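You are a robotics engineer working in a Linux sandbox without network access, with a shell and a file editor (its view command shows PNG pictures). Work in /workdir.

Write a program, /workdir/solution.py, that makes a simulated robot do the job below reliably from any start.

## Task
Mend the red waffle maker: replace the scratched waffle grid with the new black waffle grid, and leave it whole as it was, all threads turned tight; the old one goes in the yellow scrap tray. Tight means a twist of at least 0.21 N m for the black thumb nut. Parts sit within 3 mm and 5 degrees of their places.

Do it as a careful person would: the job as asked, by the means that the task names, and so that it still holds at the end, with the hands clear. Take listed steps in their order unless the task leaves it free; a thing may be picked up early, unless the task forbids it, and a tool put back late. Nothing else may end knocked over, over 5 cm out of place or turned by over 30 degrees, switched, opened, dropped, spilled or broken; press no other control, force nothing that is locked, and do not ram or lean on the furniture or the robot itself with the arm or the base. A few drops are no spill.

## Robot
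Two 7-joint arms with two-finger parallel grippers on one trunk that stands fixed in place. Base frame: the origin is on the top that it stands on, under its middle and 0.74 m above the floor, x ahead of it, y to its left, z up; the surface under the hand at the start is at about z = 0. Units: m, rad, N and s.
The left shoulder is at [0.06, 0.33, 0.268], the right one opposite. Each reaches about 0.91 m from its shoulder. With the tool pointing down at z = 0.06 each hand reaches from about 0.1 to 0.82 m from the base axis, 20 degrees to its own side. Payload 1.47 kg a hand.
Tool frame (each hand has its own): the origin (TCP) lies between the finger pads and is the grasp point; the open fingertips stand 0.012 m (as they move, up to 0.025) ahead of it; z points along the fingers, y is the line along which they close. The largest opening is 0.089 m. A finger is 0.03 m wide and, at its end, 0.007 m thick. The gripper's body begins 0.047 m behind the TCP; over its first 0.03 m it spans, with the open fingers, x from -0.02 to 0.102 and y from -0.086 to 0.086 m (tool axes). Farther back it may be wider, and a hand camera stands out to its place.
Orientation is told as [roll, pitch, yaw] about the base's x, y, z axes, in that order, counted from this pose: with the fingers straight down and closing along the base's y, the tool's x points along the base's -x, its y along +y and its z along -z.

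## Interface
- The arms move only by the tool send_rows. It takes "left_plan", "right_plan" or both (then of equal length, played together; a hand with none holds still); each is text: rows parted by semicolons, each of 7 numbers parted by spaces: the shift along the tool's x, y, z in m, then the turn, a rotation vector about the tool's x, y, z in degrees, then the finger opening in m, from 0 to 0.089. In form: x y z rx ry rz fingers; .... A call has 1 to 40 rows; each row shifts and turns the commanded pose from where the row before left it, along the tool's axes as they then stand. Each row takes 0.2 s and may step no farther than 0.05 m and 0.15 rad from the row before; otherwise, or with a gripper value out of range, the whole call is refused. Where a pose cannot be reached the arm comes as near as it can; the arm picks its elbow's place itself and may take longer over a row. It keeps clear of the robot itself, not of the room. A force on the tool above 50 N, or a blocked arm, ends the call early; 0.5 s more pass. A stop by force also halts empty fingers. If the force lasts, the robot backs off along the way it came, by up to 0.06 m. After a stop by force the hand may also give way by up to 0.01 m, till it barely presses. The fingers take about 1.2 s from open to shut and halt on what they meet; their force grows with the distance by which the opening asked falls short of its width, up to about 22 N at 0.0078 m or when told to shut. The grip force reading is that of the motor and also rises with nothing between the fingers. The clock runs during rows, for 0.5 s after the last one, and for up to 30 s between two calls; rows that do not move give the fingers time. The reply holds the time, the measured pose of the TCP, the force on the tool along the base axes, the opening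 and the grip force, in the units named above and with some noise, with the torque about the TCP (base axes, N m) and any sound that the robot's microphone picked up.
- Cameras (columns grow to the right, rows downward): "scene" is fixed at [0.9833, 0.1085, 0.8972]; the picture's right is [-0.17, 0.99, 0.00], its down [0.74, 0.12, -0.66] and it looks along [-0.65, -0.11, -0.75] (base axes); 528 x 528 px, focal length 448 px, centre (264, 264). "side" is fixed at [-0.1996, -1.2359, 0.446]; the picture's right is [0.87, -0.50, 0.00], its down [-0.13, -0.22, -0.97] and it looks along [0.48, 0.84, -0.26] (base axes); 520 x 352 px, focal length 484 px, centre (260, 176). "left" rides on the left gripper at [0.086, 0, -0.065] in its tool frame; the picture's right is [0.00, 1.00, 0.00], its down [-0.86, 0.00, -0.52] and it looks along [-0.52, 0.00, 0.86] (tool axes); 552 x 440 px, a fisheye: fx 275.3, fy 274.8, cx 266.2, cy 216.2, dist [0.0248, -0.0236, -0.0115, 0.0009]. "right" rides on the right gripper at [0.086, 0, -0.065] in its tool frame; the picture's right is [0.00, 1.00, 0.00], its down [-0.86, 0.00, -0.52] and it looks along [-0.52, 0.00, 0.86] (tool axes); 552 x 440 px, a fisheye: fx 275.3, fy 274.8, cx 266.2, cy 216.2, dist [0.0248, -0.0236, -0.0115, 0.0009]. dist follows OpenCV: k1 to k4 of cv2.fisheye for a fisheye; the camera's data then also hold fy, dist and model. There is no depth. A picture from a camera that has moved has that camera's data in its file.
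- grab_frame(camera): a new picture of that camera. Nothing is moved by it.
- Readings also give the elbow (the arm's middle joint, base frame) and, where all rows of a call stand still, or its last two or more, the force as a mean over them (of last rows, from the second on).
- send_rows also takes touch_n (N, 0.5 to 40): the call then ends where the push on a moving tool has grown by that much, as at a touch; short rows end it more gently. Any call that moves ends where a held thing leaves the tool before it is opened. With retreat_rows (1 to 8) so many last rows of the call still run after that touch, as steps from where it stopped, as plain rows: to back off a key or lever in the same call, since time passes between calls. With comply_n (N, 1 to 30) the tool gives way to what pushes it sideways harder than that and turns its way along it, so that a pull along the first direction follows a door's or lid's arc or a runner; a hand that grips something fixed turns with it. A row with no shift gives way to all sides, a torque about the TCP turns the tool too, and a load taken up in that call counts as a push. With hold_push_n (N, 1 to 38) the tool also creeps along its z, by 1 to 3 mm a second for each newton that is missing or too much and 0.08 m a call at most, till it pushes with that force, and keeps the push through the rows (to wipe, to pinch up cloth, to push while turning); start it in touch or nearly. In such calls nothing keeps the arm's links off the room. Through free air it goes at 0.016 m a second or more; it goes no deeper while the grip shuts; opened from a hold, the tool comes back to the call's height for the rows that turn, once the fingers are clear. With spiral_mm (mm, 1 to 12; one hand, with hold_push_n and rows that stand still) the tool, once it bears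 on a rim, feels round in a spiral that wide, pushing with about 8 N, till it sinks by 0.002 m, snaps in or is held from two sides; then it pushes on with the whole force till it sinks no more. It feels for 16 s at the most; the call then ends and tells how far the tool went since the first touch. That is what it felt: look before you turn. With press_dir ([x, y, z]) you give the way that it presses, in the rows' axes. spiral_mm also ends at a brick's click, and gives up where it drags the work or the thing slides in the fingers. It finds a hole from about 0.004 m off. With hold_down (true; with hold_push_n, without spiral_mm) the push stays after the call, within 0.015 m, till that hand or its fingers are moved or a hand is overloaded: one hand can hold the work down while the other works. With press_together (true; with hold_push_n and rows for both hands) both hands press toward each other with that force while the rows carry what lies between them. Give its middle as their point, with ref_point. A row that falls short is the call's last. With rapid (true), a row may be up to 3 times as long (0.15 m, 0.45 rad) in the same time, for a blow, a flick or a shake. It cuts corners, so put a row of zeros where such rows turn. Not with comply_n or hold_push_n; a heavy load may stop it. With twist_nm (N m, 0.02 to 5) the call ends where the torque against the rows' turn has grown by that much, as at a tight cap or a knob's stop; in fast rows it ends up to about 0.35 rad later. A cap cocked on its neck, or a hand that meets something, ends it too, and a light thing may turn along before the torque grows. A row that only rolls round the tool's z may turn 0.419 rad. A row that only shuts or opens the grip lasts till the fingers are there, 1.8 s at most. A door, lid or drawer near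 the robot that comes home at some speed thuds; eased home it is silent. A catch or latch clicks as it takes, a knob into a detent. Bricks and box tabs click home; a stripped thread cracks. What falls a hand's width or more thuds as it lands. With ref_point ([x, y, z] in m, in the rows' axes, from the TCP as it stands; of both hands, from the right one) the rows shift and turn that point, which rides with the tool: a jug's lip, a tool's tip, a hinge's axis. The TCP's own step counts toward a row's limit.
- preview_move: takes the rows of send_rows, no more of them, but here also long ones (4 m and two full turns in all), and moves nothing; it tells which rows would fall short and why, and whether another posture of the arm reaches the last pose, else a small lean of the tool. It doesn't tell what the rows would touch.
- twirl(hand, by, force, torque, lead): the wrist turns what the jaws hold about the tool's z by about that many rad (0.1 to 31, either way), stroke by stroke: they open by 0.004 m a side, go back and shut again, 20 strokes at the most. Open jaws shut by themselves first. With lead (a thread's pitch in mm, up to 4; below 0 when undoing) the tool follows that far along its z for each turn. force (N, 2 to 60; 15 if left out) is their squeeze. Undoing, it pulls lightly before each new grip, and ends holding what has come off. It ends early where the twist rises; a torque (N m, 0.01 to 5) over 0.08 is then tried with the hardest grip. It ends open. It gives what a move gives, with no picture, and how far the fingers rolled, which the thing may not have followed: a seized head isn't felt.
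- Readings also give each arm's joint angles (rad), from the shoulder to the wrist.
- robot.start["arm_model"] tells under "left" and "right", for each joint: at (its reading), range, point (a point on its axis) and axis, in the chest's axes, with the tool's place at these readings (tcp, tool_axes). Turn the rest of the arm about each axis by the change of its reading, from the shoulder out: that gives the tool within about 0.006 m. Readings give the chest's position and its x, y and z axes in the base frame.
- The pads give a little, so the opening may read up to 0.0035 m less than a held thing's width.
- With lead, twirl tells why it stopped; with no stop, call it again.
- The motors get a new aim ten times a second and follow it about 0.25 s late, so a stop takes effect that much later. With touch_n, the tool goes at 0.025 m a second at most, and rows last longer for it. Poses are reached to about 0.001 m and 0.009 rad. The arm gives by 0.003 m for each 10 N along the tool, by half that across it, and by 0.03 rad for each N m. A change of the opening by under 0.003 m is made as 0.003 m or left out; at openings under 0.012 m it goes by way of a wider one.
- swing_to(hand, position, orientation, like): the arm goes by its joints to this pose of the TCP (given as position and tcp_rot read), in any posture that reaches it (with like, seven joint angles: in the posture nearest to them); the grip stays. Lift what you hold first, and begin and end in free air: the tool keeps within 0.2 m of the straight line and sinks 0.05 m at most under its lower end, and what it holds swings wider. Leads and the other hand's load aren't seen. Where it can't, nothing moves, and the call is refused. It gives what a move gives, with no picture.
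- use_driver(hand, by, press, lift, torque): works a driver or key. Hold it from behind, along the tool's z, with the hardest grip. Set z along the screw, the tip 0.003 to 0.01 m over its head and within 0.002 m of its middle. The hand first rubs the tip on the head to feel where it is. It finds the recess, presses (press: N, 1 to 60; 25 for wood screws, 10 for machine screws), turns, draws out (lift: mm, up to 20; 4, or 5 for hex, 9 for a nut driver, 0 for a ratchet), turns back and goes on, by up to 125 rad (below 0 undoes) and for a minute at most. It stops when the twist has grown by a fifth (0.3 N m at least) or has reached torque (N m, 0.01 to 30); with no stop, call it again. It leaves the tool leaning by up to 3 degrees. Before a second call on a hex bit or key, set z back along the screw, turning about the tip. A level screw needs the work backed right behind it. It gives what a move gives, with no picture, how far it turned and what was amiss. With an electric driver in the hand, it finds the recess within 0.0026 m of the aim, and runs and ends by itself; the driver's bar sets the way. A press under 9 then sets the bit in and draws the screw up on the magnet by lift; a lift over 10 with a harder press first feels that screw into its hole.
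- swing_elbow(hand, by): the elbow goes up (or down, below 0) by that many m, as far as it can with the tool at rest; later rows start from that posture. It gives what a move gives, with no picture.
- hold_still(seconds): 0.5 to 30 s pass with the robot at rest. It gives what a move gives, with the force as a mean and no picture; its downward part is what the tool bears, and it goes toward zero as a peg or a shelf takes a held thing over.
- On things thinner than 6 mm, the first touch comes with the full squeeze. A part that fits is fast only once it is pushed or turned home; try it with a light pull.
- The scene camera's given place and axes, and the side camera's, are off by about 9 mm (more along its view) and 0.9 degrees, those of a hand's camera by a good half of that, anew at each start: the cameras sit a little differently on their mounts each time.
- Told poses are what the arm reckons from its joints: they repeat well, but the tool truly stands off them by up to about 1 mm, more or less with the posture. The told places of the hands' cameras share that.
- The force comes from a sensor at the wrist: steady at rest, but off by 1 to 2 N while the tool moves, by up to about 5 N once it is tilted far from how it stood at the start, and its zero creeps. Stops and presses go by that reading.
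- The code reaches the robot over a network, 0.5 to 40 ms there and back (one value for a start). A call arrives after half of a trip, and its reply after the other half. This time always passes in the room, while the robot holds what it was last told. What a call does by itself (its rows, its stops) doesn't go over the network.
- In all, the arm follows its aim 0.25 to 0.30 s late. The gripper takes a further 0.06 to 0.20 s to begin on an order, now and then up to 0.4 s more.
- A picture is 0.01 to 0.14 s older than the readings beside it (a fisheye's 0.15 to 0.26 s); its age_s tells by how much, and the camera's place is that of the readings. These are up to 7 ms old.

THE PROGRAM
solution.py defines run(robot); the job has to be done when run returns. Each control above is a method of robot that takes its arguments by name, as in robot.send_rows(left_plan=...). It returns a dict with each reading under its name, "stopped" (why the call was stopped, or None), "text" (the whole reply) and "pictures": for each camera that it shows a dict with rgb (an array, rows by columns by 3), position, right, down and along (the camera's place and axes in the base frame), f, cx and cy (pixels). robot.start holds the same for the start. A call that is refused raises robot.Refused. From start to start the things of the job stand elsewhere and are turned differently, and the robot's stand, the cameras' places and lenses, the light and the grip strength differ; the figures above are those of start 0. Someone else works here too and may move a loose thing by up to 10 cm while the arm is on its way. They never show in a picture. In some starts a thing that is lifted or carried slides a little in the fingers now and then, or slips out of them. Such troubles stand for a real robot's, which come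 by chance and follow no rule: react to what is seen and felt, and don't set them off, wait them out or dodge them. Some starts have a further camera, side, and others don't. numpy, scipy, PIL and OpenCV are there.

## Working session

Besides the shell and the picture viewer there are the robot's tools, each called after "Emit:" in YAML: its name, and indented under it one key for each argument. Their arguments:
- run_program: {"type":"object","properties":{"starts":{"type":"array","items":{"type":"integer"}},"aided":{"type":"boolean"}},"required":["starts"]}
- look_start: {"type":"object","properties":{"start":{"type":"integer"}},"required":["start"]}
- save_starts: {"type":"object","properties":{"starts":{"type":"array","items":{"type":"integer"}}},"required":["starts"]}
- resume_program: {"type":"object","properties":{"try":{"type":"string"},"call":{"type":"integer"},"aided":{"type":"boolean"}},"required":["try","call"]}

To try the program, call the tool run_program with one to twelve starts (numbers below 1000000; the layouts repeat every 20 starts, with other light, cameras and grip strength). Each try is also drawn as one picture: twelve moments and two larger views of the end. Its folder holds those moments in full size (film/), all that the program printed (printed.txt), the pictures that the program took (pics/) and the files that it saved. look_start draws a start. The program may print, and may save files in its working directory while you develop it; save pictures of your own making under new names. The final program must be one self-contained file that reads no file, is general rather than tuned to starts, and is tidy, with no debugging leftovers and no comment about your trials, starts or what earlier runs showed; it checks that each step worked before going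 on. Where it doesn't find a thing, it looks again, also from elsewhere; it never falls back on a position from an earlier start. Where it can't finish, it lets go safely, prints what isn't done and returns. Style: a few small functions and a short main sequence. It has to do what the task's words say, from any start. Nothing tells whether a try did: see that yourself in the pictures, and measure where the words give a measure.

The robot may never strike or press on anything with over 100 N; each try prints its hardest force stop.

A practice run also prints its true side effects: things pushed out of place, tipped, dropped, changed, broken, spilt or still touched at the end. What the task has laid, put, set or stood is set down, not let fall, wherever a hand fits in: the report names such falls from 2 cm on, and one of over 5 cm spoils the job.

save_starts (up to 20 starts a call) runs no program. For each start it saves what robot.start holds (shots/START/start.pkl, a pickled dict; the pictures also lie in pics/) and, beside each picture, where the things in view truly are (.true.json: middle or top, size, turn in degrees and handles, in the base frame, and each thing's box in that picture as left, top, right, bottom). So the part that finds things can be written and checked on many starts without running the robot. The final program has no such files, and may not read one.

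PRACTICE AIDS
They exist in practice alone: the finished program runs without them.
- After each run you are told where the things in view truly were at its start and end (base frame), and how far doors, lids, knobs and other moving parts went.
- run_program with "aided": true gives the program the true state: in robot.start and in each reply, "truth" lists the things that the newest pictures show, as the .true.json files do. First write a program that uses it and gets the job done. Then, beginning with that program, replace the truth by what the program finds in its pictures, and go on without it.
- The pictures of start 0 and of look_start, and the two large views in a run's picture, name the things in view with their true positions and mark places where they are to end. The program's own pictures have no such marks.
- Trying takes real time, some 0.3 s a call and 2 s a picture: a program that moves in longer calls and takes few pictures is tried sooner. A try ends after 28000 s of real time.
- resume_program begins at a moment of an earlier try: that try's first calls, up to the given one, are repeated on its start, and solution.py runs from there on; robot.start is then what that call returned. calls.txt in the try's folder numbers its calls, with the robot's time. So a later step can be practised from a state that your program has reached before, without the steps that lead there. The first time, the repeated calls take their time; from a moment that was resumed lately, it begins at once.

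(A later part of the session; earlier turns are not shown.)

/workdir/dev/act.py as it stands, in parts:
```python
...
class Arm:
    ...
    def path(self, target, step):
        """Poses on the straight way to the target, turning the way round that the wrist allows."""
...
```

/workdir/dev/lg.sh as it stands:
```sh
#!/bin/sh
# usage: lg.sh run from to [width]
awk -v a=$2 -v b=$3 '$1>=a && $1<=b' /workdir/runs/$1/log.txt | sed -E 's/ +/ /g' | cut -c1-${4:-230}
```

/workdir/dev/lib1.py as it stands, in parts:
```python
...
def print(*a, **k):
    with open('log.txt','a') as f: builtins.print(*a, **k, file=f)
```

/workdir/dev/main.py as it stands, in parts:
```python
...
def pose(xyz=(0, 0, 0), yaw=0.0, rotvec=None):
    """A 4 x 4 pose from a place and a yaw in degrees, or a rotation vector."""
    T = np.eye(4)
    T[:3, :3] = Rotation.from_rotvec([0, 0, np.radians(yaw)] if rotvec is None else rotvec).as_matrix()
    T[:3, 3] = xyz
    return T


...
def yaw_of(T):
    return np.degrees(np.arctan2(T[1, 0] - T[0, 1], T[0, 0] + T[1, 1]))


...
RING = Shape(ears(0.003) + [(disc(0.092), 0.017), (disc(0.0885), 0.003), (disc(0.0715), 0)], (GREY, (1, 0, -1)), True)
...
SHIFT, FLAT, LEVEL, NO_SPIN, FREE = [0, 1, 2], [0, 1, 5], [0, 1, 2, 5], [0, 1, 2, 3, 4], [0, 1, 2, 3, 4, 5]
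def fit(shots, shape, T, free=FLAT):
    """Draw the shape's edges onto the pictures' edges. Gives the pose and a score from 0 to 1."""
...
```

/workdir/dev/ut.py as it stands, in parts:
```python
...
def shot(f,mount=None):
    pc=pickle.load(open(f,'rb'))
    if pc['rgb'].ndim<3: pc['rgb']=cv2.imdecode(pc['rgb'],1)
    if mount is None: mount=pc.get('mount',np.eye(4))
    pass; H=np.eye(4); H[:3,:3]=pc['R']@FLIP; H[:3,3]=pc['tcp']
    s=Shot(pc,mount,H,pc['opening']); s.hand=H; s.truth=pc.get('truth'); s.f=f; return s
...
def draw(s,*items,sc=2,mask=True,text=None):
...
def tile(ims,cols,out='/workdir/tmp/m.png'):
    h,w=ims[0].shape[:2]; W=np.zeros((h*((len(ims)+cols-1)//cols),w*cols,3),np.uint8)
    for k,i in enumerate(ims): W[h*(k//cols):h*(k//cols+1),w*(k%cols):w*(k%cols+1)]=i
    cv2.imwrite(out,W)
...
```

```bash
cd /workdir && grep -n "move (drip ring" runs/028_start21/log.txt runs/028_start34/log.txt runs/028_start48/log.txt | cut -c1-150; sh dev/lg.sh 028_start21 268 312 200
```

```text
runs/028_start21/log.txt:361: 190  617.6  move (drip ring None <0.5000 0.2851 0.0000 y0.0 t0.0>)
runs/028_start21/log.txt:549: 281  764.0  move (drip ring waffle maker <0.0000 0.0000 0.0680 y0.0 t0.0> True)
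runs/028_start21/log.txt:761: 397  933.4  move (drip ring waffle maker <0.0000 0.0000 0.0680 y0.0 t0.0> True)
runs/028_start21/log.txt:978: 516 1114.4  move (drip ring waffle maker <0.0000 0.0000 0.0680 y0.0 t0.0> True)
runs/028_start34/log.txt:354: 187  599.2  move (drip ring None <0.6043 0.4918 0.0000 y0.1 t0.0>)
runs/028_start34/log.txt:539: 275  749.2  move (drip ring waffle maker <0.0000 0.0000 0.0680 y0.0 t0.0> True)
runs/028_start34/log.txt:750: 390  920.4  move (drip ring waffle maker <0.0000 0.0000 0.0680 y0.0 t0.0> True)
runs/028_start48/log.txt:349: 187  605.8  move (drip ring None <0.4288 -0.0188 0.0000 y0.2 t0.0>)
runs/028_start48/log.txt:526: 273  746.6  move (drip ring waffle maker <0.0000 0.0000 0.0680 y0.0 t0.0> True)
runs/028_start48/log.txt:570: 293  780.3  move (drip ring waffle maker <0.0000 0.0000 0.0680 y0.0 t0.0> True)
 268 739.0 . send_rows left [0.2649, 0.3276, 0.1442] [ -0.1 -0.2 137.7] F [1.0, 0.7, -3.7] op 0.0219 q [ 0.29 -1. -0.3 3. -0.28 1.13 -0.49] 
 268 739.0 lane (<0.2648 0.3285 0.1440 y137.7 t0.1> <0.3660 0.0017 0.1440 y90.1 t0.2>)
 268 739.0 lane -> (<0.3657 0.3285 0.1440 y90.1 t0.2> <0.3657 0.0017 0.1440 y90.1 t0.2>)
 269 739.9 . swing_elbow left [0.2648, 0.3278, 0.1439] [ -0.1 -0.3 137.8] F [0.7, 0.8, -3.6] op 0.0219 q [ 0.22 -0.98 -0.22 3. -0.21 1.12 -0.55] {'by': 0.2} >> ['left hand out of reach, approached as 
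 270 742.1 . send_rows left [0.3656, 0.3289, 0.1439] [-0.1 0.3 90. ] F [0.6, 0.7, -3.3] op 0.0219 q [ 0.49 -0.51 -0.5 2.72 -0.3 0.89 -1.33] 
 271 743.1 . swing_elbow left [0.3655, 0.3291, 0.1438] [-0.1 0.2 90.1] F [0.6, 0.5, -3.6] op 0.0219 q [ 0.28 -0.47 -0.28 2.73 -0.16 0.87 -1.44] {'by': 0.2} >> ['left hand out of reach, approached as f
 272 746.6 . send_rows left [0.366, 0.001, 0.1443] [-0.2 0.3 90.1] F [0.4, 0.8, -3.3] op 0.0219 q [ 0.63 0.04 0.19 2.26 -0.01 0.84 -0.74] 
 272 746.6 check_load (waffle maker)
 273 747.4 . send_rows left [0.3658, 0.0008, 0.1439] [-0.2 0.3 90.1] F [0.4, 0.5, -3.4] op 0.0219 q [ 0.63 0.04 0.19 2.26 -0.01 0.84 -0.74] 
 274 747.4 PIC 50 checkload <0.3658 0.0008 0.1439 y90.1 t0.4>
 274 747.4 find GRID (p050) (<0.3654 0.0001 0.1099 y0.1 t0.6> 0.7786) 0.3s
 274 747.4 slip_over_studs (<0.3657 0.0010 0.0620 y0.1 t0.0>)
 274 747.4 lower (<0.3657 0.0010 0.0620 y0.1 t0.0>)
 275 748.7 . send_rows left [0.3661, 0.002, 0.1449] [ 0.3 0.1 90.1] F [0.8, 0.4, -4.0] op 0.0219 q [ 0.63 0.04 0.19 2.25 -0. 0.86 -0.74] 
 276 757.3 . send_rows left [0.3662, 0.0018, 0.1043] [ 0.3 0.1 90.1] F [0.6, 0.6, -3.8] op 0.0219 q [ 0.63 0.12 0.19 2.29 -0.03 0.74 -0.73] {'touch_n': 1.8} 
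 277 759.9 . send_rows left [0.3662, 0.0015, 0.0963] [ 0.2 0.1 90.1] F [0.7, 0.4, -2.6] op 0.0219 q [ 0.63 0.13 0.19 2.3 -0.03 0.71 -0.72] {'touch_n': 1.8} >> ["stopped in row 10 (left hand): the forc
 277 759.9 lower -> 0.0003
 277 759.9 let_go ()
 278 761.7 . send_rows left [0.3663, 0.0011, 0.0966] [-0.1 -0.3 90.1] F [0.5, 0.5, 0.7] op 0.0273 q [ 0.64 0.14 0.19 2.29 -0.05 0.72 -0.71] 
 279 763.2 . send_rows left [0.3658, 0.0015, 0.1564] [-0.1 -0.4 90.1] F [0.6, 0.5, 0.7] op 0.0273 q [ 0.63 0.02 0.2 2.23 -0.01 0.89 -0.74] 
 279 763.2 close_look (new grid)
 280 764.0 . send_rows left [0.3659, 0.0015, 0.1562] [-0.1 -0.4 90.1] F [0.9, 0.4, 0.7] op 0.0273 q [ 0.63 0.02 0.2 2.23 -0.01 0.89 -0.74] 
 281 764.0 PIC 51 closelook <0.3659 0.0015 0.1562 y90.1 t0.4>
 281 764.0 find GRID (p051) (<0.3661 0.0011 0.0620 y0.0 t0.4> 0.7758) 0.2s
 281 764.0 close_look -> True
 281 764.0 move (drip ring waffle maker <0.0000 0.0000 0.0680 y0.0 t0.0> True)
 281 764.0 make_ready (drip ring)
 281 764.0 choose_grip (drip ring <0.3657 0.0010 0.0680 y0.1 t0.0>)
 281 764.0 choose_grip -> (left 0 <0.0000 0.0000 0.0000 y0.0 t0.0>)
 281 764.0 inspect (waffle maker)
 282 765.1 . send_rows left [0.3663, 0.0012, 0.1703] [-0.1 -0.4 90.1] F [0.7, 0.5, 0.8] op 0.0273 q [ 0.62 0. 0.2 2.21 -0.01 0.93 -0.74] 
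 282 765.1 lane (<0.3661 0.0014 0.1700 y90.1 t0.2> <0.3657 0.0010 0.2100 y20.0 t0.0>)
 282 765.1 lane -> ()
 283 767.9 . send_rows left [0.3663, 0.0007, 0.2105] [-0.1 0.1 19.8] F [0.9, 0.5, 0.4] op 0.0888 q [ 0.62 -0.05 0.2 2.15 0.01 1.04 -1.99] 
 284 768.6 . send_rows left [0.3663, 0.0008, 0.2106] [-0.1 0.1 19.8] F [0.9, 0.6, 0.3] op 0.0888 q [ 0.62 -0.05 0.2 2.15 0.01 1.04 -1.98] 
 285 768.6 PIC 52 inspect <0.3663 0.0008 0.2106 y19.8 t0.2>
 285 768.6 find MAKER (p052) (<0.3656 0.0008 0.0000 y0.1 t0.0> 0.7993) 0.1s
 285 768.6 pick_up (drip ring <0.3656 0.0008 0.0680 y0.1 t0.0>)
 285 768.6 reach_for (drip ring <0.3656 0.0008 0.0680 y0.1 t0.0>)
 285 768.6 choose_grip (drip ring <0.3656 0.0008 0.0680 y0.1 t0.0>)
 285 768.6 choose_grip -> (left 0 <0.0000 0.0000 0.0000 y0.0 t0.0>)
 285 768.6 lane (<0.3660 0.0009 0.2103 y19.9 t0.1> <0.4096 0.2845 0.1700 y90.3 t0.2>)
 285 768.6 lane -> (<0.3656 0.0009 0.2103 y19.9 t0.0> <0.3656 0.2845 0.1700 y90.3 t0.0>)
 286 769.8 . send_rows left [0.3662, 0.0007, 0.2106] [-0.1 0.1 19.8] F [0.8, 0.4, 0.4] op 0.0375 q [ 0.62 -0.05 0.2 2.15 0.01 1.04 -1.98] 
 287 772.5 . send_rows left [0.3653, 0.2846, 0.1703] [ 0. 0.3 90.4] F [0.6, 0.4, 0.6] op 0.0135 q [ 0.21 -0.49 -0.06 2.68 -0.03 0.96 -1.4 ] 
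 288 773.7 . send_rows left [0.4104, 0.2847, 0.1702] [-0.2 -0.2 90.3] F [0.6, 0.6, 0.4] op 0.0135 q [ 0.21 -0.32 -0.07 2.54 -0.03 0.92 -1.41] 
 289 775.0 . send_rows left [0.4092, 0.2841, 0.0897] [ 0. -0.2 90.2] F [0.5, 0.5, 0.9] op 0.0135 q [ 0.21 -0.14 -0.08 2.65 -0.02 0.64 -1.42] 
 289 775.0 close_look (drip ring)
 290 775.8 . send_rows left [0.4092, 0.2841, 0.0899] [ 0. -0.2 90.2] F [0.6, 0.5, 0.9] op 0.0135 q [ 0.21 -0.14 -0.08 2.65 -0.02 0.64 -1.42] 
 291 775.8 PIC 53 closelook <0.4092 0.2841 0.0899 y90.2 t0.2>
 291 775.8 find RING (p053) (<0.5003 0.2851 0.0005 y0.3 t0.2> 0.7923) 0.1s
 291 775.8 close_look -> True
 292 776.9 . send_rows left [0.4095, 0.2845, 0.0652] [ 0. -0.1 90.2] F [0.9, 0.6, 0.6] op 0.0135 q [ 0.21 -0.07 -0.08 2.66 -0.02 0.55 -1.42] 
 293 779.8 . send_rows left [0.4099, 0.2847, 0.0303] [ 0. -0.1 90.2] F [1.0, 0.3, 1.0] op 0.0135 q [ 0.21 0.05 -0.08 2.67 0. 0.42 -1.44] {'touch_n': 3} 
 293 779.8 reach_for -> <0.0000 0.0000 0.0000 y0.0 t0.0>
 294 781.8 . send_rows left [0.4098, 0.2847, 0.0302] [ 0. -0.1 90.1] F [1.0, 0.1, 1.0] op 0.0051 q [ 0.21 0.05 -0.08 2.67 0. 0.42 -1.44] 
 295 784.1 . send_rows left [0.4108, 0.2845, 0.0608] [ 0.1 0.1 90.2] F [0.7, 0.3, -1.1] op 0.0051 q [ 0.21 -0.05 -0.08 2.66 -0. 0.53 -1.44] 
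 295 784.1 check_load ()
 296 784.9 . send_rows left [0.4105, 0.2845, 0.0609] [ 0.1 0.1 90.2] F [0.7, 0.4, -0.9] op 0.0051 q [ 0.21 -0.05 -0.08 2.66 -0. 0.53 -1.44] 
 297 784.9 PIC 54 checkload <0.4105 0.2845 0.0609 y90.2 t0.2>
 297 784.9 find RING (p054) (<0.4998 0.2855 0.0293 y0.3 t1.9> 0.8051) 0.2s
 297 784.9 pick_up -> <0.3656 0.0008 0.0680 y0.1 t0.0>
 297 784.9 carry (<0.3656 0.0008 0.0680 y0.1 t0.0>)
 298 786.7 . send_rows left [0.4095, 0.2845, 0.1391] [ 0.1 0.1 90.2] F [0.8, 0.5, -1.1] op 0.0051 q [ 0.2 -0.26 -0.08 2.59 -0.03 0.82 -1.42] 
 298 786.7 lane (<0.4103 0.2846 0.1387 y90.2 t0.1> <0.2754 -0.0000 0.1387 y89.9 t1.7>)
 298 786.7 lane -> (<0.2755 0.2846 0.1387 y89.9 t1.7> <0.2755 -0.0000 0.1387 y89.9 t1.7>)
 299 788.8 . send_rows left [0.2754, 0.2842, 0.139] [-1.8 -0.5 89.9] F [0.9, 0.6, -0.8] op 0.0051 q [ 0.23 -0.9 -0.01 3. -0.03 1.01 -1.33] 
 300 792.0 . send_rows left [0.2746, -0.0005, 0.1381] [-1.9 -0.4 89.8] F [0.6, 0.8, -0.8] op 0.0051 q [ 0.48 -0.15 0.52 2.46 0.06 0.79 -0.61] 
 300 792.0 check_load (waffle maker)
 301 792.7 . send_rows left [0.2747, -0.0001, 0.1381] [-1.9 -0.4 89.8] F [0.7, 0.8, -0.7] op 0.0051 q [ 0.48 -0.15 0.52 2.46 0.06 0.8 -0.62] 
 302 792.7 PIC 55 checkload <0.2747 -0.0001 0.1381 y89.8 t1.9>
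 302 792.7 find RING (p055) (<0.3650 0.0004 0.1090 y-0.1 t0.1> 0.8151) 0.2s
 302 792.7 slip_over_studs (<0.3656 0.0008 0.0680 y0.1 t0.0>)
 302 792.7 lower (<0.3656 0.0008 0.0680 y0.1 t0.0>)
 303 794.0 . send_rows left [0.2747, -0.0001, 0.1381] [-1.9 -0.4 89.8] F [0.5, 0.8, -0.8] op 0.0051 q [ 0.48 -0.15 0.52 2.46 0.06 0.8 -0.62] 
 304 800.6 . send_rows left [0.2769, -0.0003, 0.1098] [-2.1 -0.5 90.2] F [0.5, 0.6, 0.4] op 0.0051 q [ 0.48 -0.08 0.53 2.49 0. 0.7 -0.57] {'touch_n': 1.8} >> ["stopped in row 31 (left hand): the force
 304 800.6 lower -> 0.0129
 305 801.8 . send_rows left [0.2761, 0.0003, 0.1174] [-2. -0.6 90.2] F [0.8, 0.6, -1.0] op 0.0051 q [ 0.48 -0.1 0.53 2.48 0.02 0.73 -0.58] 
 305 801.8 lower (<0.3653 0.0011 0.0680 y0.2 t0.0>)
 306 802.7 . send_rows left [0.2749, 0.001, 0.1179] [-2. -0.6 90.2] F [0.5, 0.5, -1.1] op 0.0051 q [ 0.48 -0.1 0.53 2.49 0.02 0.73 -0.58] 
 307 804.2 . send_rows left [0.2753, -0.0, 0.116] [-2.1 -0.6 90.2] F [0.7, 0.5, 0.0] op 0.0051 q [ 0.48 -0.09 0.53 2.49 0.02 0.72 -0.57] {'touch_n': 1.8} >> ["stopped in row 5 (left hand): the force o
 307 804.2 lower -> 0.0190
 308 805.1 . send_rows left [0.275, 0.0002, 0.1174] [-2. -0.7 90.2] F [0.2, 0.3, -0.8] op 0.0051 q [ 0.48 -0.1 0.53 2.49 0.02 0.73 -0.58] 
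 308 805.1 lower (<0.3657 0.0002 0.0680 y0.0 t0.0>)
 309 806.1 . send_rows left [0.2748, 0.0001, 0.1182] [-1.6 -0.4 89.7] F [0.8, 0.7, -0.1] op 0.0051 q [ 0.48 -0.1 0.52 2.49 0.04 0.73 -0.6 ] 
 310 807.8 . send_rows left [0.2745, 0.0001, 0.1149] [-1.6 -0.3 89.6] F [0.2, 1.4, 0.3] op 0.0051 q [ 0.48 -0.09 0.52 2.49 0.03 0.72 -0.6 ] {'touch_n': 1.8} >> ["stopped in row 6 (left hand): the forc
 310 807.8 lower -> 0.0179
 311 808.8 . send_rows left [0.2752, -0.0003, 0.1183] [-1.5 -0.2 89.7] F [0.7, 0.1, -0.7] op 0.0051 q [ 0.48 -0.1 0.52 2.48 0.04 0.73 -0.6 ] 
 311 808.8 lower (<0.3660 0.0013 0.0680 y-0.2 t0.0>)
 312 809.7 . send_rows left [0.2758, 0.0004, 0.1182] [-2.1 -0.4 89.7] F [0.8, 0.9, -1.0] op 0.0051 q [ 0.48 -0.1 0.52 2.49 0.02 0.73 -0.59] 
```

```bash
cd /workdir && sh dev/lg.sh 028_start21 312 390 400 | grep -E "touch_n|lower ->|find" | sed -E 's/q \[[^]]*\]//; s/\. send_rows left//; s/op 0.00[0-9]*//; s/\{.touch_n.: 1.8\}//; s/the commanded pose.*//' | cut -c1-260; sed -n '304p;307p' runs/028_start21/calls.txt | cut -c1-500
```

```text
 313 811.6  [0.2761, 0.0005, 0.1146] [-2.1 -0.4 89.7] F [0.6, 0.8, -0.1]    >> ["stopped in row 7 (left hand): the force on the tool changed by as much as was asked; 
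 313 811.6 lower -> 0.0176
 316 813.3 find RING (p056) (<0.3669 0.0004 0.0840 y-0.2 t0.8> 0.8356) 0.2s
 318 816.1  [0.2738, 0.0, 0.115] [-2.3 -1.4 90. ] F [0.0, 1.1, -0.7]    >> ["stopped in row 6 (left hand): the force on the tool changed by as much as was asked; 
 318 816.1 lower -> 0.0143
 321 820.2  [0.2752, -0.0015, 0.1165] [-2.3 -1.3 90.1] F [0.4, 0.6, -0.3]    >> ["stopped in row 8 (left hand): the force on the tool changed by as much as was asked; 
 321 820.2 lower -> 0.0158
 324 825.0  [0.2749, 0.002, 0.1141] [-2.8 -1.3 89.4] F [1.1, 1.0, -0.6]    >> ["stopped in row 11 (left hand): the force on the tool changed by as much as was asked; 
 324 825.0 lower -> 0.0135
 327 829.3  [0.2741, -0.001, 0.1154] [-2.6 -1.3 89.8] F [0.7, 1.2, -0.6]    >> ["stopped in row 8 (left hand): the force on the tool changed by as much as was asked; 
 327 829.3 lower -> 0.0147
 330 831.2 find RING (p057) (<0.3653 0.0002 0.0891 y0.2 t0.4> 0.8146) 0.2s
 332 834.6  [0.2761, 0.0004, 0.1155] [-2.3 -1.3 90.4] F [0.7, 0.4, -0.5]    >> ["stopped in row 9 (left hand): the force on the tool changed by as much as was asked; 
 332 834.6 lower -> 0.0147
 335 839.9  [0.2738, 0.0005, 0.1106] [-2.5 -1.9 89.8] F [0.6, 0.1, 0.2]    >> ["stopped in row 13 (left hand): the force on the tool changed by as much as was asked; 
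 335 839.9 lower -> 0.0098
 338 843.8  [0.2752, -0.0006, 0.1181] [-1.9 -1.4 89.3] F [0.7, 1.2, -0.9]    >> ["stopped in row 6 (left hand): the force on the tool changed by as much as was asked; 
 338 843.8 lower -> 0.0173
 341 847.9  [0.2752, 0.0012, 0.118] [-2.3 -1.6 89.8] F [1.0, 0.4, -1.3]    >> ["stopped in row 7 (left hand): the force on the tool changed by as much as was asked; 
 341 847.9 lower -> 0.0172
 344 849.6 find RING (p058) (<0.3653 0.0019 0.0896 y0.0 t0.4> 0.8195) 0.2s
 346 853.9  [0.2747, -0.0012, 0.1127] [-2.8 -1. 90.3] F [0.5, 1.1, 0.4]    >> ["stopped in row 12 (left hand): the force on the tool changed by as much as was asked; 
 346 853.9 lower -> 0.0137
 349 858.6  [0.2762, 0.0001, 0.1126] [-2.7 -1.4 89.7] F [0.9, 1.1, -0.9]    >> ["stopped in row 10 (left hand): the force on the tool changed by as much as was asked; 
 349 858.6 lower -> 0.0136
 352 863.6  [0.2743, 0.0034, 0.1093] [-2.3 -1.3 89. ] F [1.9, 0.9, -1.5]    >> ["stopped in row 12 (left hand): the force on the tool changed by as much as was asked; 
 352 863.6 lower -> 0.0103
 355 868.4  [0.2756, -0.0018, 0.1135] [-2.5 -1.1 89.9] F [1.1, 0.7, -0.3]    >> ["stopped in row 10 (left hand): the force on the tool changed by as much as was asked; 
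 355 868.4 lower -> 0.0145
 358 870.5 find RING (p059) (<0.3667 -0.0017 0.0891 y0.5 t0.9> 0.8108) 0.2s
 360 874.1  [0.276, 0.001, 0.1139] [-2.2 -1.4 89.7] F [1.7, 1.2, -0.6]    >> ["stopped in row 9 (left hand): the force on the tool changed by as much as was asked; 
 360 874.1 lower -> 0.0137
 363 878.4  [0.2725, 0.0011, 0.1142] [-1.7 -1.5 89.3] F [1.8, 0.6, -0.8]    >> ["stopped in row 9 (left hand): the force on the tool changed by as much as was asked; 
 363 878.4 lower -> 0.0140
 366 883.0  [0.2753, 0.0007, 0.1147] [-2.1 -1.4 89.2] F [0.4, 1.1, -1.2]    >> ["stopped in row 10 (left hand): the force on the tool changed by as much as was asked; 
 366 883.0 lower -> 0.0145
 369 887.4  [0.2746, 0.0018, 0.1145] [-2. -1.5 89.7] F [0.7, 0.7, -0.9]    >> ["stopped in row 9 (left hand): the force on the tool changed by as much as was asked; 
 369 887.4 lower -> 0.0143
 372 889.3 find RING (p060) (<0.3661 0.0022 0.0890 y0.3 t0.3> 0.8253) 0.2s
 374 892.6  [0.2736, -0.0017, 0.1165] [-1.9 -1.8 90.2] F [0.9, 1.0, -1.1]    >> ["stopped in row 8 (left hand): the force on the tool changed by as much as was asked; 
 374 892.6 lower -> 0.0161
 377 897.8  [0.2763, 0.0023, 0.1104] [-1.7 -1.6 88.8] F [0.6, 0.7, -1.5]    >> ["stopped in row 13 (left hand): the force on the tool changed by as much as was asked; 
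 377 897.8 lower -> 0.0100
 380 903.3  [0.2739, 0.0017, 0.1109] [-1.9 -1.7 88.9] F [1.0, 0.8, -0.5]    >> ["stopped in row 13 (left hand): the force on the tool changed by as much as was asked; 
 380 903.3 lower -> 0.0105
 383 906.8  [0.2747, -0.0026, 0.1198] [-1.9 -1.8 90.6] F [1.0, 0.5, -1.0]    >> ["stopped in row 3 (left hand): the force on the tool changed by as much as was asked; 
 383 906.8 lower -> 0.0194
 386 908.5 find RING (p061) (<0.3652 -0.0007 0.0890 y1.2 t1.6> 0.8357) 0.2s
304 800.6 s send_rows
307 804.2 s send_rows
```

```bash
cd /workdir && sh dev/lg.sh 028_start34 283 420 400 | grep -E "touch_n|lower ->|find|choose_grip ->|SETB" | sed -E 's/q \[[^]]*\]//; s/\. send_rows//; s/op 0.00[0-9]*//; s/\{.touch_n.: 1.8\}//; s/\(.... ?.?hand\).*//' | cut -c1-200
```

```text
 285 761.9 find RING (p054) (<0.6047 0.4918 0.0006 y0.4 t0.2> 0.7973) 0.2s
 287 766.0  left [0.5142, 0.4918, 0.03] [ 0.4 -0.2 90.3] F [0.0, 0.1, -0.2] op 0.0139  {'touch_n': 3} 
 291 771.1 find RING (p055) (<0.6031 0.4931 0.0299 y0.4 t1.5> 0.7979) 0.2s
 296 780.9 find RING (p056) (<0.3642 0.0511 0.1092 y0.1 t0.3> 0.7643) 0.2s
 298 788.4  left [0.2756, 0.0508, 0.1123] [-1.7 -0.6 90. ] F [-0.1, 0.4, -1.6]    >> ["stopped in row 29 
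 298 788.4 lower -> 0.0161
 301 792.8  left [0.2753, 0.0514, 0.1115] [-1.6 -0.6 89.8] F [0.4, 0.5, -1.8]    >> ["stopped in row 8 
 301 792.8 lower -> 0.0153
 304 797.1  left [0.2758, 0.0503, 0.1111] [-1.7 -0.6 90. ] F [0.0, 0.3, -1.5]    >> ["stopped in row 9 
 304 797.1 lower -> 0.0149
 307 801.7  left [0.2758, 0.0515, 0.1105] [-1.7 -0.6 90. ] F [0.2, 0.3, -1.4]    >> ["stopped in row 9 
 307 801.7 lower -> 0.0143
 310 803.6 find RING (p057) (<0.3656 0.0524 0.0889 y0.2 t0.5> 0.8129) 0.2s
 312 806.9  left [0.2746, 0.0508, 0.1129] [-1.1 -1.1 90.1] F [0.0, 0.2, -1.7]    >> ["stopped in row 7 
 312 806.9 lower -> 0.0164
 315 811.0  left [0.2754, 0.0494, 0.1127] [-1.1 -1.1 90. ] F [-0.1, 0.2, -1.6]    >> ["stopped in row 8 
 315 811.0 lower -> 0.0162
 318 815.5  left [0.2759, 0.0519, 0.1115] [-1.5 -0.6 90. ] F [-0.2, -0.1, -1.8]    >> ["stopped in row 9 
 318 815.5 lower -> 0.0150
 321 819.9  left [0.2742, 0.0508, 0.1112] [-1.2 -1.1 89.8] F [0.0, 0.3, -1.4]    >> ["stopped in row 9 
 321 819.9 lower -> 0.0147
 324 821.8 find RING (p058) (<0.3640 0.0514 0.0892 y-0.1 t0.6> 0.7966) 0.2s
 326 825.3  left [0.2766, 0.05, 0.1123] [-1.2 -0.4 90.3] F [0.2, 0.0, -1.6]    >> ["stopped in row 8 
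 326 825.3 lower -> 0.0162
 329 829.5  left [0.2747, 0.0517, 0.112] [-1.2 -0.3 90.3] F [-0.2, 0.1, -1.4]    >> ["stopped in row 8 
 329 829.5 lower -> 0.0159
 332 833.7  left [0.275, 0.0503, 0.1117] [-1.3 -0.6 89.7] F [0.1, 0.3, -1.6]    >> ["stopped in row 8 
 332 833.7 lower -> 0.0155
 335 838.3  left [0.2753, 0.0524, 0.1107] [-1.3 -0.1 89.7] F [-0.7, 0.4, -1.6]    >> ["stopped in row 10 
 335 838.3 lower -> 0.0145
 338 840.2 find RING (p059) (<0.3662 0.0532 0.0880 y-0.1 t0.3> 0.8092) 0.2s
 340 843.5  left [0.2738, 0.0491, 0.1124] [-1.2 -0.6 90.3] F [0.1, 0.2, -1.8]    >> ["stopped in row 7 
 340 843.5 lower -> 0.0162
 343 847.9  left [0.2766, 0.0498, 0.1108] [-1.3 -0.4 90.3] F [-0.2, 0.3, -1.4]    >> ["stopped in row 9 
 343 847.9 lower -> 0.0146
 346 852.2  left [0.2741, 0.053, 0.1121] [-1.4 -0.4 89.2] F [1.1, 0.5, -2.3]    >> ["stopped in row 8 
 346 852.2 lower -> 0.0159
 349 856.6  left [0.2749, 0.0485, 0.1116] [-1.5 -0.2 90.4] F [0.1, 0.3, -1.4]    >> ["stopped in row 9 
 349 856.6 lower -> 0.0154
 352 858.5 find RING (p060) (<0.3652 0.0492 0.0887 y0.5 t0.1> 0.8149) 0.2s
 354 862.2  left [0.2763, 0.0508, 0.1106] [-1.2 0.3 90.2] F [0.5, 0.2, -1.8]    >> ["stopped in row 9 
 354 862.2 lower -> 0.0148
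 357 866.7  left [0.2737, 0.052, 0.1105] [-1.2 -0.8 89.6] F [0.3, -0.1, -1.5]    >> ["stopped in row 9 
 357 866.7 lower -> 0.0147
 360 870.6  left [0.2755, 0.0507, 0.1127] [-0.8 0. 89.7] F [0.0, 0.3, -2.1]    >> ["stopped in row 6 
 360 870.6 lower -> 0.0169
 363 874.9  left [0.2754, 0.0517, 0.1122] [-1.2 -0.2 90.5] F [-0.2, 0.0, -1.3]    >> ["stopped in row 8 
 363 874.9 lower -> 0.0164
 366 876.9 find RING (p061) (<0.3651 0.0534 0.0885 y0.5 t0.2> 0.8163) 0.2s
 368 880.2  left [0.2736, 0.0489, 0.1119] [-1.2 0. 90.6] F [-0.1, 0.2, -1.8]    >> ["stopped in row 8 
 368 880.2 lower -> 0.0161
 371 884.2  left [0.2776, 0.0525, 0.1124] [-1. 0. 89.2] F [-0.2, 0.0, -1.6]    >> ["stopped in row 7 
 371 884.2 lower -> 0.0166
 374 888.7  left [0.2735, 0.0518, 0.111] [-1.2 -0.2 89.8] F [0.0, 0.2, -1.5]    >> ["stopped in row 9 
 374 888.7 lower -> 0.0152
 377 892.7  left [0.2761, 0.0473, 0.1126] [-0.9 0.1 90.7] F [-0.1, -0.1, -1.7]    >> ["stopped in row 7 
 377 892.7 lower -> 0.0168
 380 894.6 find RING (p062) (<0.3658 0.0496 0.0883 y1.0 t0.4> 0.8143) 0.2s
 380 894.6 SETBACK the drip ring does not go over the studs
 386 913.8  left [0.5127, 0.4905, 0.0296] [-1.1 0.1 90.2] F [-0.1, 0.0, -2.2]   {'touch_n': 3} >> ["stopped in row 40 
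 394 925.9 find MAKER (p063) (<0.3651 0.0518 0.0000 y0.1 t0.0> 0.8094) 0.1s
 399 933.2 find RING (p064) (<0.6023 0.4921 -0.0000 y1.4 t0.1> 0.8581) 2.3s
 399 933.2 choose_grip -> (left 0 <0.0000 0.0000 0.0000 y0.0 t0.0>)
 403 941.5 find MAKER (p065) (<0.3652 0.0516 0.0000 y0.1 t0.0> 0.8102) 0.1s
 403 941.5 choose_grip -> (left 0 <0.0000 0.0000 0.0000 y0.0 t0.0>)
 409 950.8 find RING (p066) (<0.6029 0.4915 0.0006 y1.3 t0.2> 0.8001) 0.3s
 411 955.0  left [0.5127, 0.4895, 0.0303] [-0.2 -0.3 91. ] F [0.2, -0.3, -0.4] op 0.0143  {'touch_n': 3} 
 415 960.1 find RING (p067) (<0.6022 0.4925 0.0296 y1.5 t1.3> 0.8157) 0.2s
 420 969.8 find RING (p068) (<0.3642 0.0509 0.1096 y0.3 t0.1> 0.7922) 0.2s
```

```bash
cd /workdir && for d in runs/020_start*; do echo == $d; awk '/move \(drip ring waffle/{f=1} /screw_on/{f=0} f' $d/log.txt | grep -E "TRUE batter|find RING|lower ->|slip_over|TRUE black waffle" | sed -E 's/ +/ /g' | awk '/slip_over/{for(i=n-2;i<=n;i++)print a[i]; g=1} {a[++n]=$0} g' | head -12 | cut -c1-110; done
```

```text
== runs/020_start10
 299 779.1 TRUE black waffle grid [0.365, 0.0, 0.071] -90.0 0
 299 779.1 TRUE batter drip ring [0.365, 0.001, 0.118] -89.0 0
 299 779.1 find RING (p055) (<0.3643 0.0018 0.1099 y0.0 t0.6> 0.7814) 0.1s
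 299 779.1 slip_over_studs (<0.3648 0.0007 0.0680 y-0.0 t0.0>)
 301 786.6 lower -> 0.0154
 304 790.9 lower -> 0.0155
 307 795.5 lower -> 0.0143
 310 800.1 lower -> 0.0142
 313 802.0 TRUE black waffle grid [0.365, 0.0, 0.071] -90.0 0
 313 802.0 TRUE batter drip ring [0.365, 0.0, 0.097] -90.0 0
 313 802.0 find RING (p056) (<0.3656 0.0001 0.0894 y-0.5 t1.0> 0.8160) 0.2s
 315 806.1 lower -> 0.0137
== runs/020_start11
 339 836.5 TRUE black waffle grid [0.315, -0.05, 0.071] 90.0 0
 339 836.5 TRUE batter drip ring [0.313, -0.05, 0.117] -90.0 0
 339 836.5 find RING (p060) (<0.3144 -0.0494 0.1077 y-0.2 t0.7> 0.7586) 0.2s
 339 836.5 slip_over_studs (<0.3152 -0.0498 0.0680 y0.1 t0.0>)
 342 847.3 lower -> -0.0006
 346 851.3 TRUE black waffle grid [0.315, -0.05, 0.071] 90.0 0
 346 851.3 TRUE batter drip ring [0.315, -0.051, 0.077] -90.0 0
 346 851.3 find RING (p061) (<0.3155 -0.0505 0.0681 y0.1 t0.3> 0.6526) 0.1s
== runs/020_start12
 302 779.6 TRUE black waffle grid [0.365, -0.001, 0.071] -90.0 0
 302 779.6 TRUE batter drip ring [0.364, -0.001, 0.118] -90.0 0
 302 779.6 find RING (p055) (<0.3637 0.0003 0.1092 y0.2 t0.3> 0.8140) 0.2s
 302 779.6 slip_over_studs (<0.3640 -0.0000 0.0680 y0.0 t0.0>)
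 305 790.4 lower -> 0.0010
 309 794.4 TRUE black waffle grid [0.365, -0.001, 0.071] -90.0 0
 309 794.4 TRUE batter drip ring [0.366, -0.001, 0.077] -90.0 0
 309 794.4 find RING (p056) (<0.3653 -0.0002 0.0678 y-0.2 t0.2> 0.6386) 0.2s
== runs/020_start13
 303 802.6 TRUE black waffle grid [0.365, -0.1, 0.071] 90.0 0
 303 802.6 TRUE batter drip ring [0.366, -0.101, 0.117] -90.0 0
 303 802.6 find RING (p055) (<0.3658 -0.1002 0.1092 y0.1 t0.5> 0.8112) 0.2s
 303 802.6 slip_over_studs (<0.3646 -0.0998 0.0680 y-0.0 t0.0>)
 305 810.5 lower -> 0.0135
 308 817.7 lower -> 0.0009
 312 821.9 TRUE black waffle grid [0.365, -0.1, 0.071] 90.0 0
 312 821.9 TRUE batter drip ring [0.365, -0.1, 0.077] -90.0 0
 312 821.9 find RING (p056) (<0.3649 -0.0998 0.0685 y0.2 t0.2> 0.6512) 0.1s
== runs/020_start15
 305 790.9 TRUE black waffle grid [0.316, 0.05, 0.071] 90.0 0
 305 790.9 TRUE batter drip ring [0.315, 0.05, 0.116] -89.0 0
 305 790.9 find RING (p055) (<0.3161 0.0508 0.1076 y0.1 t0.5> 0.7868) 0.1s
 305 790.9 slip_over_studs (<0.3153 0.0499 0.0680 y0.0 t0.0>)
 307 798.4 lower -> 0.0131
 310 802.7 lower -> 0.0154
 313 810.1 lower -> -0.0004
 317 814.4 TRUE black waffle grid [0.316, 0.05, 0.071] 90.0 0
 317 814.4 TRUE batter drip ring [0.315, 0.049, 0.077] -90.0 0
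 317 814.4 find RING (p056) (<0.3151 0.0496 0.0686 y-0.0 t0.1> 0.6292) 0.2s
== runs/020_start16
 297 771.7 TRUE black waffle grid [0.366, -0.001, 0.071] -90.0 0
 297 771.7 TRUE batter drip ring [0.365, -0.001, 0.118] -90.0 0
 297 771.7 find RING (p055) (<0.3658 -0.0010 0.1092 y0.1 t0.3> 0.7578) 0.2s
 297 771.7 slip_over_studs (<0.3652 -0.0007 0.0680 y0.1 t0.0>)
 299 779.3 lower -> 0.0136
 302 786.6 lower -> -0.0001
 306 790.8 TRUE black waffle grid [0.366, -0.001, 0.071] -90.0 0
 306 790.8 TRUE batter drip ring [0.365, -0.001, 0.077] -90.0 0
 306 790.8 find RING (p056) (<0.3652 -0.0007 0.0685 y0.0 t0.3> 0.6380) 0.2s
== runs/020_start17
 302 796.3 TRUE black waffle grid [0.365, -0.1, 0.071] 90.0 0
 302 796.3 TRUE batter drip ring [0.365, -0.1, 0.117] -90.0 0
 302 796.3 find RING (p055) (<0.3661 -0.0997 0.1089 y-0.1 t0.6> 0.7642) 0.2s
 302 796.3 slip_over_studs (<0.3654 -0.1000 0.0680 y-0.0 t0.0>)
 305 807.5 lower -> 0.0003
 309 811.6 TRUE black waffle grid [0.365, -0.1, 0.071] 90.0 0
 309 811.6 TRUE batter drip ring [0.365, -0.101, 0.077] -90.0 0
 309 811.6 find RING (p056) (<0.3656 -0.1002 0.0688 y0.1 t0.1> 0.6554) 0.2s
== runs/020_start18
 352 891.8 TRUE black waffle grid [0.315, 0.0, 0.071] 90.0 0
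 352 891.8 TRUE batter drip ring [0.316, -0.001, 0.118] -89.0 0
 352 891.8 find RING (p061) (<0.3173 -0.0003 0.1095 y0.2 t0.6> 0.7601) 0.2s
 352 891.8 slip_over_studs (<0.3154 0.0002 0.0680 y-0.0 t0.0>)
 354 899.2 lower -> 0.0152
 357 903.8 lower -> 0.0150
 360 908.3 lower -> 0.0139
 363 912.9 lower -> 0.0143
 366 914.9 TRUE black waffle grid [0.315, 0.0, 0.071] 90.0 0
 366 914.9 TRUE batter drip ring [0.315, 0.001, 0.098] -89.0 0
 366 914.9 find RING (p062) (<0.3151 0.0006 0.0902 y-0.4 t0.7> 0.7866) 0.1s
 368 918.8 lower -> 0.0155
== runs/020_start4
 294 764.8 TRUE black waffle grid [0.365, 0.049, 0.071] 90.0 0
 294 764.8 TRUE batter drip ring [0.363, 0.049, 0.117] -90.0 0
 294 764.8 find RING (p055) (<0.3641 0.0492 0.1076 y-0.1 t0.3> 0.7927) 0.2s
 294 764.8 slip_over_studs (<0.3643 0.0497 0.0680 y-0.0 t0.0>)
 297 775.7 lower -> -0.0006
 301 779.5 TRUE black waffle grid [0.365, 0.049, 0.071] 90.0 0
 301 779.5 TRUE batter drip ring [0.365, 0.049, 0.077] -90.0 0
 301 779.5 find RING (p056) (<0.3646 0.0493 0.0687 y-0.5 t0.5> 0.6525) 0.2s
== runs/020_start6
 294 811.5 TRUE black waffle grid [0.365, -0.2, 0.071] -90.0 0
 294 811.5 TRUE batter drip ring [0.363, -0.199, 0.117] -90.0 0
 294 811.5 find RING (p055) (<0.3643 -0.1989 0.1094 y-0.0 t0.3> 0.7351) 0.2s
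 294 811.5 slip_over_studs (<0.3655 -0.1999 0.0680 y-0.0 t0.0>)
 297 822.5 lower -> 0.0013
 301 826.6 TRUE black waffle grid [0.365, -0.2, 0.071] -90.0 0
 301 826.6 TRUE batter drip ring [0.365, -0.199, 0.077] -90.0 0
 301 826.6 find RING (p056) (<0.3660 -0.1997 0.0693 y0.5 t0.5> 0.5773) 0.2s
== runs/020_start8
 292 782.6 TRUE black waffle grid [0.364, -0.299, 0.071] -90.0 0
 292 782.6 TRUE batter drip ring [0.365, -0.3, 0.118] -90.0 1
 292 782.6 find RING (p055) (<0.3646 -0.3007 0.1100 y0.0 t0.7> 0.7846) 0.1s
 292 782.6 slip_over_studs (<0.3650 -0.3003 0.0680 y-0.0 t0.0>)
 294 792.0 lower -> 0.0069
 298 796.0 TRUE black waffle grid [0.364, -0.299, 0.071] -90.0 0
 298 796.0 TRUE batter drip ring [0.365, -0.299, 0.077] -90.0 0
 298 796.0 find RING (p056) (<0.3654 -0.2991 0.0684 y0.2 t1.0> 0.7070) 0.1s
== runs/020_start9
 308 805.5 TRUE black waffle grid [0.315, 0.0, 0.071] -90.0 0
 308 805.5 TRUE batter drip ring [0.315, 0.0, 0.116] -90.0 0
 308 805.5 find RING (p055) (<0.3160 -0.0003 0.1074 y0.1 t0.3> 0.7661) 0.1s
 308 805.5 slip_over_studs (<0.3154 -0.0002 0.0680 y0.0 t0.0>)
 311 816.5 lower -> 0.0001
 315 820.9 TRUE black waffle grid [0.315, 0.0, 0.071] -90.0 0
 315 820.9 TRUE batter drip ring [0.315, 0.0, 0.077] -90.0 0
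 315 820.9 find RING (p056) (<0.3162 0.0001 0.0685 y0.0 t0.2> 0.6546) 0.2s
```

```bash
cd /workdir && cat dev/ut.py; ls runs/028_start34 | tr '\n' ' ' | cut -c1-3000
```

```text
import pickle,glob,sys,time
sys.path.insert(0,'/workdir/dev')
from see import *
np.set_printoptions(suppress=True,linewidth=200,precision=2)
FLIP=np.diag([-1.,1,-1])
def shot(f,mount=None):
    pc=pickle.load(open(f,'rb'))
    if pc['rgb'].ndim<3: pc['rgb']=cv2.imdecode(pc['rgb'],1)
    if mount is None: mount=pc.get('mount',np.eye(4))
    pass; H=np.eye(4); H[:3,:3]=pc['R']@FLIP; H[:3,3]=pc['tcp']
    s=Shot(pc,mount,H,pc['opening']); s.hand=H; s.truth=pc.get('truth'); s.f=f; return s
def true(s,name,near=None):
    c=[t for t in s.truth if t['name']==name]
    if not c: return None
    t=min(c,key=lambda t:0 if near is None else np.linalg.norm(np.array(t['centre'][:2])-near[:2]))
    h={'black thumb nut':.028,'batter drip ring':.017,'yellow scrap tray':.03}.get(name,.018)
    T=pose(np.array(t['centre'])-[0,0,h/2],t['yaw']+90)
    if name=='red waffle maker': T=T@pose((-.005,0,0)); T[2,3]=0
    return T
def draw(s,*items,sc=2,mask=True,text=None):
    im=np.ascontiguousarray(s.picture['rgb'][...,::-1]); im=(255*(im/255.)**.7).astype(np.uint8)
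    if mask: im[s.clear==0]=im[s.clear==0]*[1,.7,.7]+0
    im=cv2.resize(im,None,fx=sc,fy=sc,interpolation=cv2.INTER_CUBIC)
    for k,(sh,T) in enumerate(items):
        if T is None: continue
        _,px,_=s.visible(sh,T)
        for p in px: cv2.circle(im,(int(((p.real+.5)*sc-.5)*16),int(((p.imag+.5)*sc-.5)*16)),12 if sc>1 else 4,[(0,255,0),(0,0,255),(255,0,0),(255,0,255)][k%4],-1,cv2.LINE_AA,4)
    im=np.ascontiguousarray(im[::-1,::-1]); cv2.putText(im,text or '/'.join(s.f.split('/')[-2:]),(3,14),0,.5,(0,255,255),1)
    return im
def tile(ims,cols,out='/workdir/tmp/m.png'):
    h,w=ims[0].shape[:2]; W=np.zeros((h*((len(ims)+cols-1)//cols),w*cols,3),np.uint8)
    for k,i in enumerate(ims): W[h*(k//cols):h*(k//cols+1),w*(k%cols):w*(k%cols+1)]=i
    cv2.imwrite(out,W)
def err(T,U,per=180): return np.r_[1000*(T[:3,3]-U[:3,3]),(yaw_of(T)-yaw_of(U)+per/2)%per-per/2,tilt_of(T)]
calls.txt film film.png log.txt p001_left_findmaker.pkl p002_right_calibrate.pkl p003_right_calibrate.pkl p004_right_calibrate.pkl p005_right_calibrate.pkl p006_right_calibrate.pkl p007_left_calibrate.pkl p008_left_calibrate.pkl p009_left_calibrate.pkl p010_left_calibrate.pkl p011_left_calibrate.pkl p012_right_search.pkl p013_left_search.pkl p014_left_inspect.pkl p015_left_closelook.pkl p016_left_closelook.pkl p017_left_closelook.pkl p018_left_closelook.pkl p019_left_closelook.pkl p020_left_closelook.pkl p021_left_checkload.pkl p022_left_checkload.pkl p023_left_closelook.pkl p024_left_closelook.pkl p025_left_inspect.pkl p026_left_closelook.pkl p027_left_closelook.pkl p028_left_closelook.pkl p029_left_closelook.pkl p030_left_closelook.pkl p031_left_closelook.pkl p032_left_checkload.pkl p033_left_checkload.pkl p034_left_closelook.pkl p035_left_closelook.pkl p036_left_freespot.pkl p037_left_freespot.pkl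 p038_left_freespot.pkl p039_left_closelook.pkl p040_left_checkload.pkl p041_left_checkload.pkl p042_left_closelook.pkl p043_right_inspect.pkl p044_right_closelook.pkl p045_right_checkload.pkl p046_right_checkload.pkl p047_right_closelook.pkl p048_left_inspect.pkl p049_left_closelook.pkl p050_left_checkload.pkl p051_left_checkload.pkl p052_left_closelook.pkl p053_left_inspect.pkl p054_left_closelook.pkl p055_left_checkload.pkl p056_left_checkload.pkl p057_left_checkload.pkl p058_left_checkload.pkl p059_left_checkload.pkl p060_left_checkload.pkl p061_left_checkload.pkl p062_left_checkload.pkl p063_left_inspect.pkl p064_left_search.pkl p065_left_inspect.pkl p066_left_closelook.pkl p067_left_checkload.pkl p068_left_checkload.pkl p069_left_closelook.pkl p070_left_inspect.pkl p071_left_closelook.pkl p072_left_closelook.pkl p073_left_checkload.pkl p074_left_checkload.pkl p075_left_closelook.pkl p076_left_closelook.pkl p077_left_closelook.pkl p078_left_closelook.pkl p079_left_closelook.pkl p080_left_closelook.pkl p081_left_closelook.pkl p082_left_closelook.pkl p083_left_closelook.pkl p084_left_closelook.pkl p085_left_inspect.pkl p086_left_closelook.pkl p087_left_closelook.pkl p088_left_checkload.pkl p089_left_checkload.pkl p090_left_closelook.pkl p091_left_closelook.pkl p092_right_closelook.pkl p093_right_closelook.pkl p094_right_closelook.pkl p095_right_closelook.pkl p096_right_closelook.pkl p097_right_closelook.pkl pics printed.txt solution.py state_0.pkl state_122.pkl state_175.pkl state_212.pkl state_243.pkl state_275.pkl state_429.pkl state_501.pkl state_564.pkl state_66.pkl 
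```

```bash
cd /workdir && cat > tmp/a1.py <<'E'
import sys; sys.path.insert(0,'dev')
from ut import *
ims=[]
for f,T0 in (('runs/028_start34/p058_left_checkload.pkl',pose((.364,.0514,.0892))),):
    s=shot(f); T,sc=fit([s],RING,T0,NO_SPIN); T2,sc2=fit([s],RING,T0,FREE); print(T[:3,3]*1000,yaw_of(T),sc,T2[:3,3]*1000,yaw_of(T2),sc2)
    ims.append(draw(s,(RING,T),sc=3,mask=False))
tile(ims,1)
E
python tmp/a1.py
```

```text
[364.01  51.36  89.24] 0.0003471755129150744 0.8024721362719691 [364.01  51.44  89.18] 0.7167795931054468 0.8258070244824199
```

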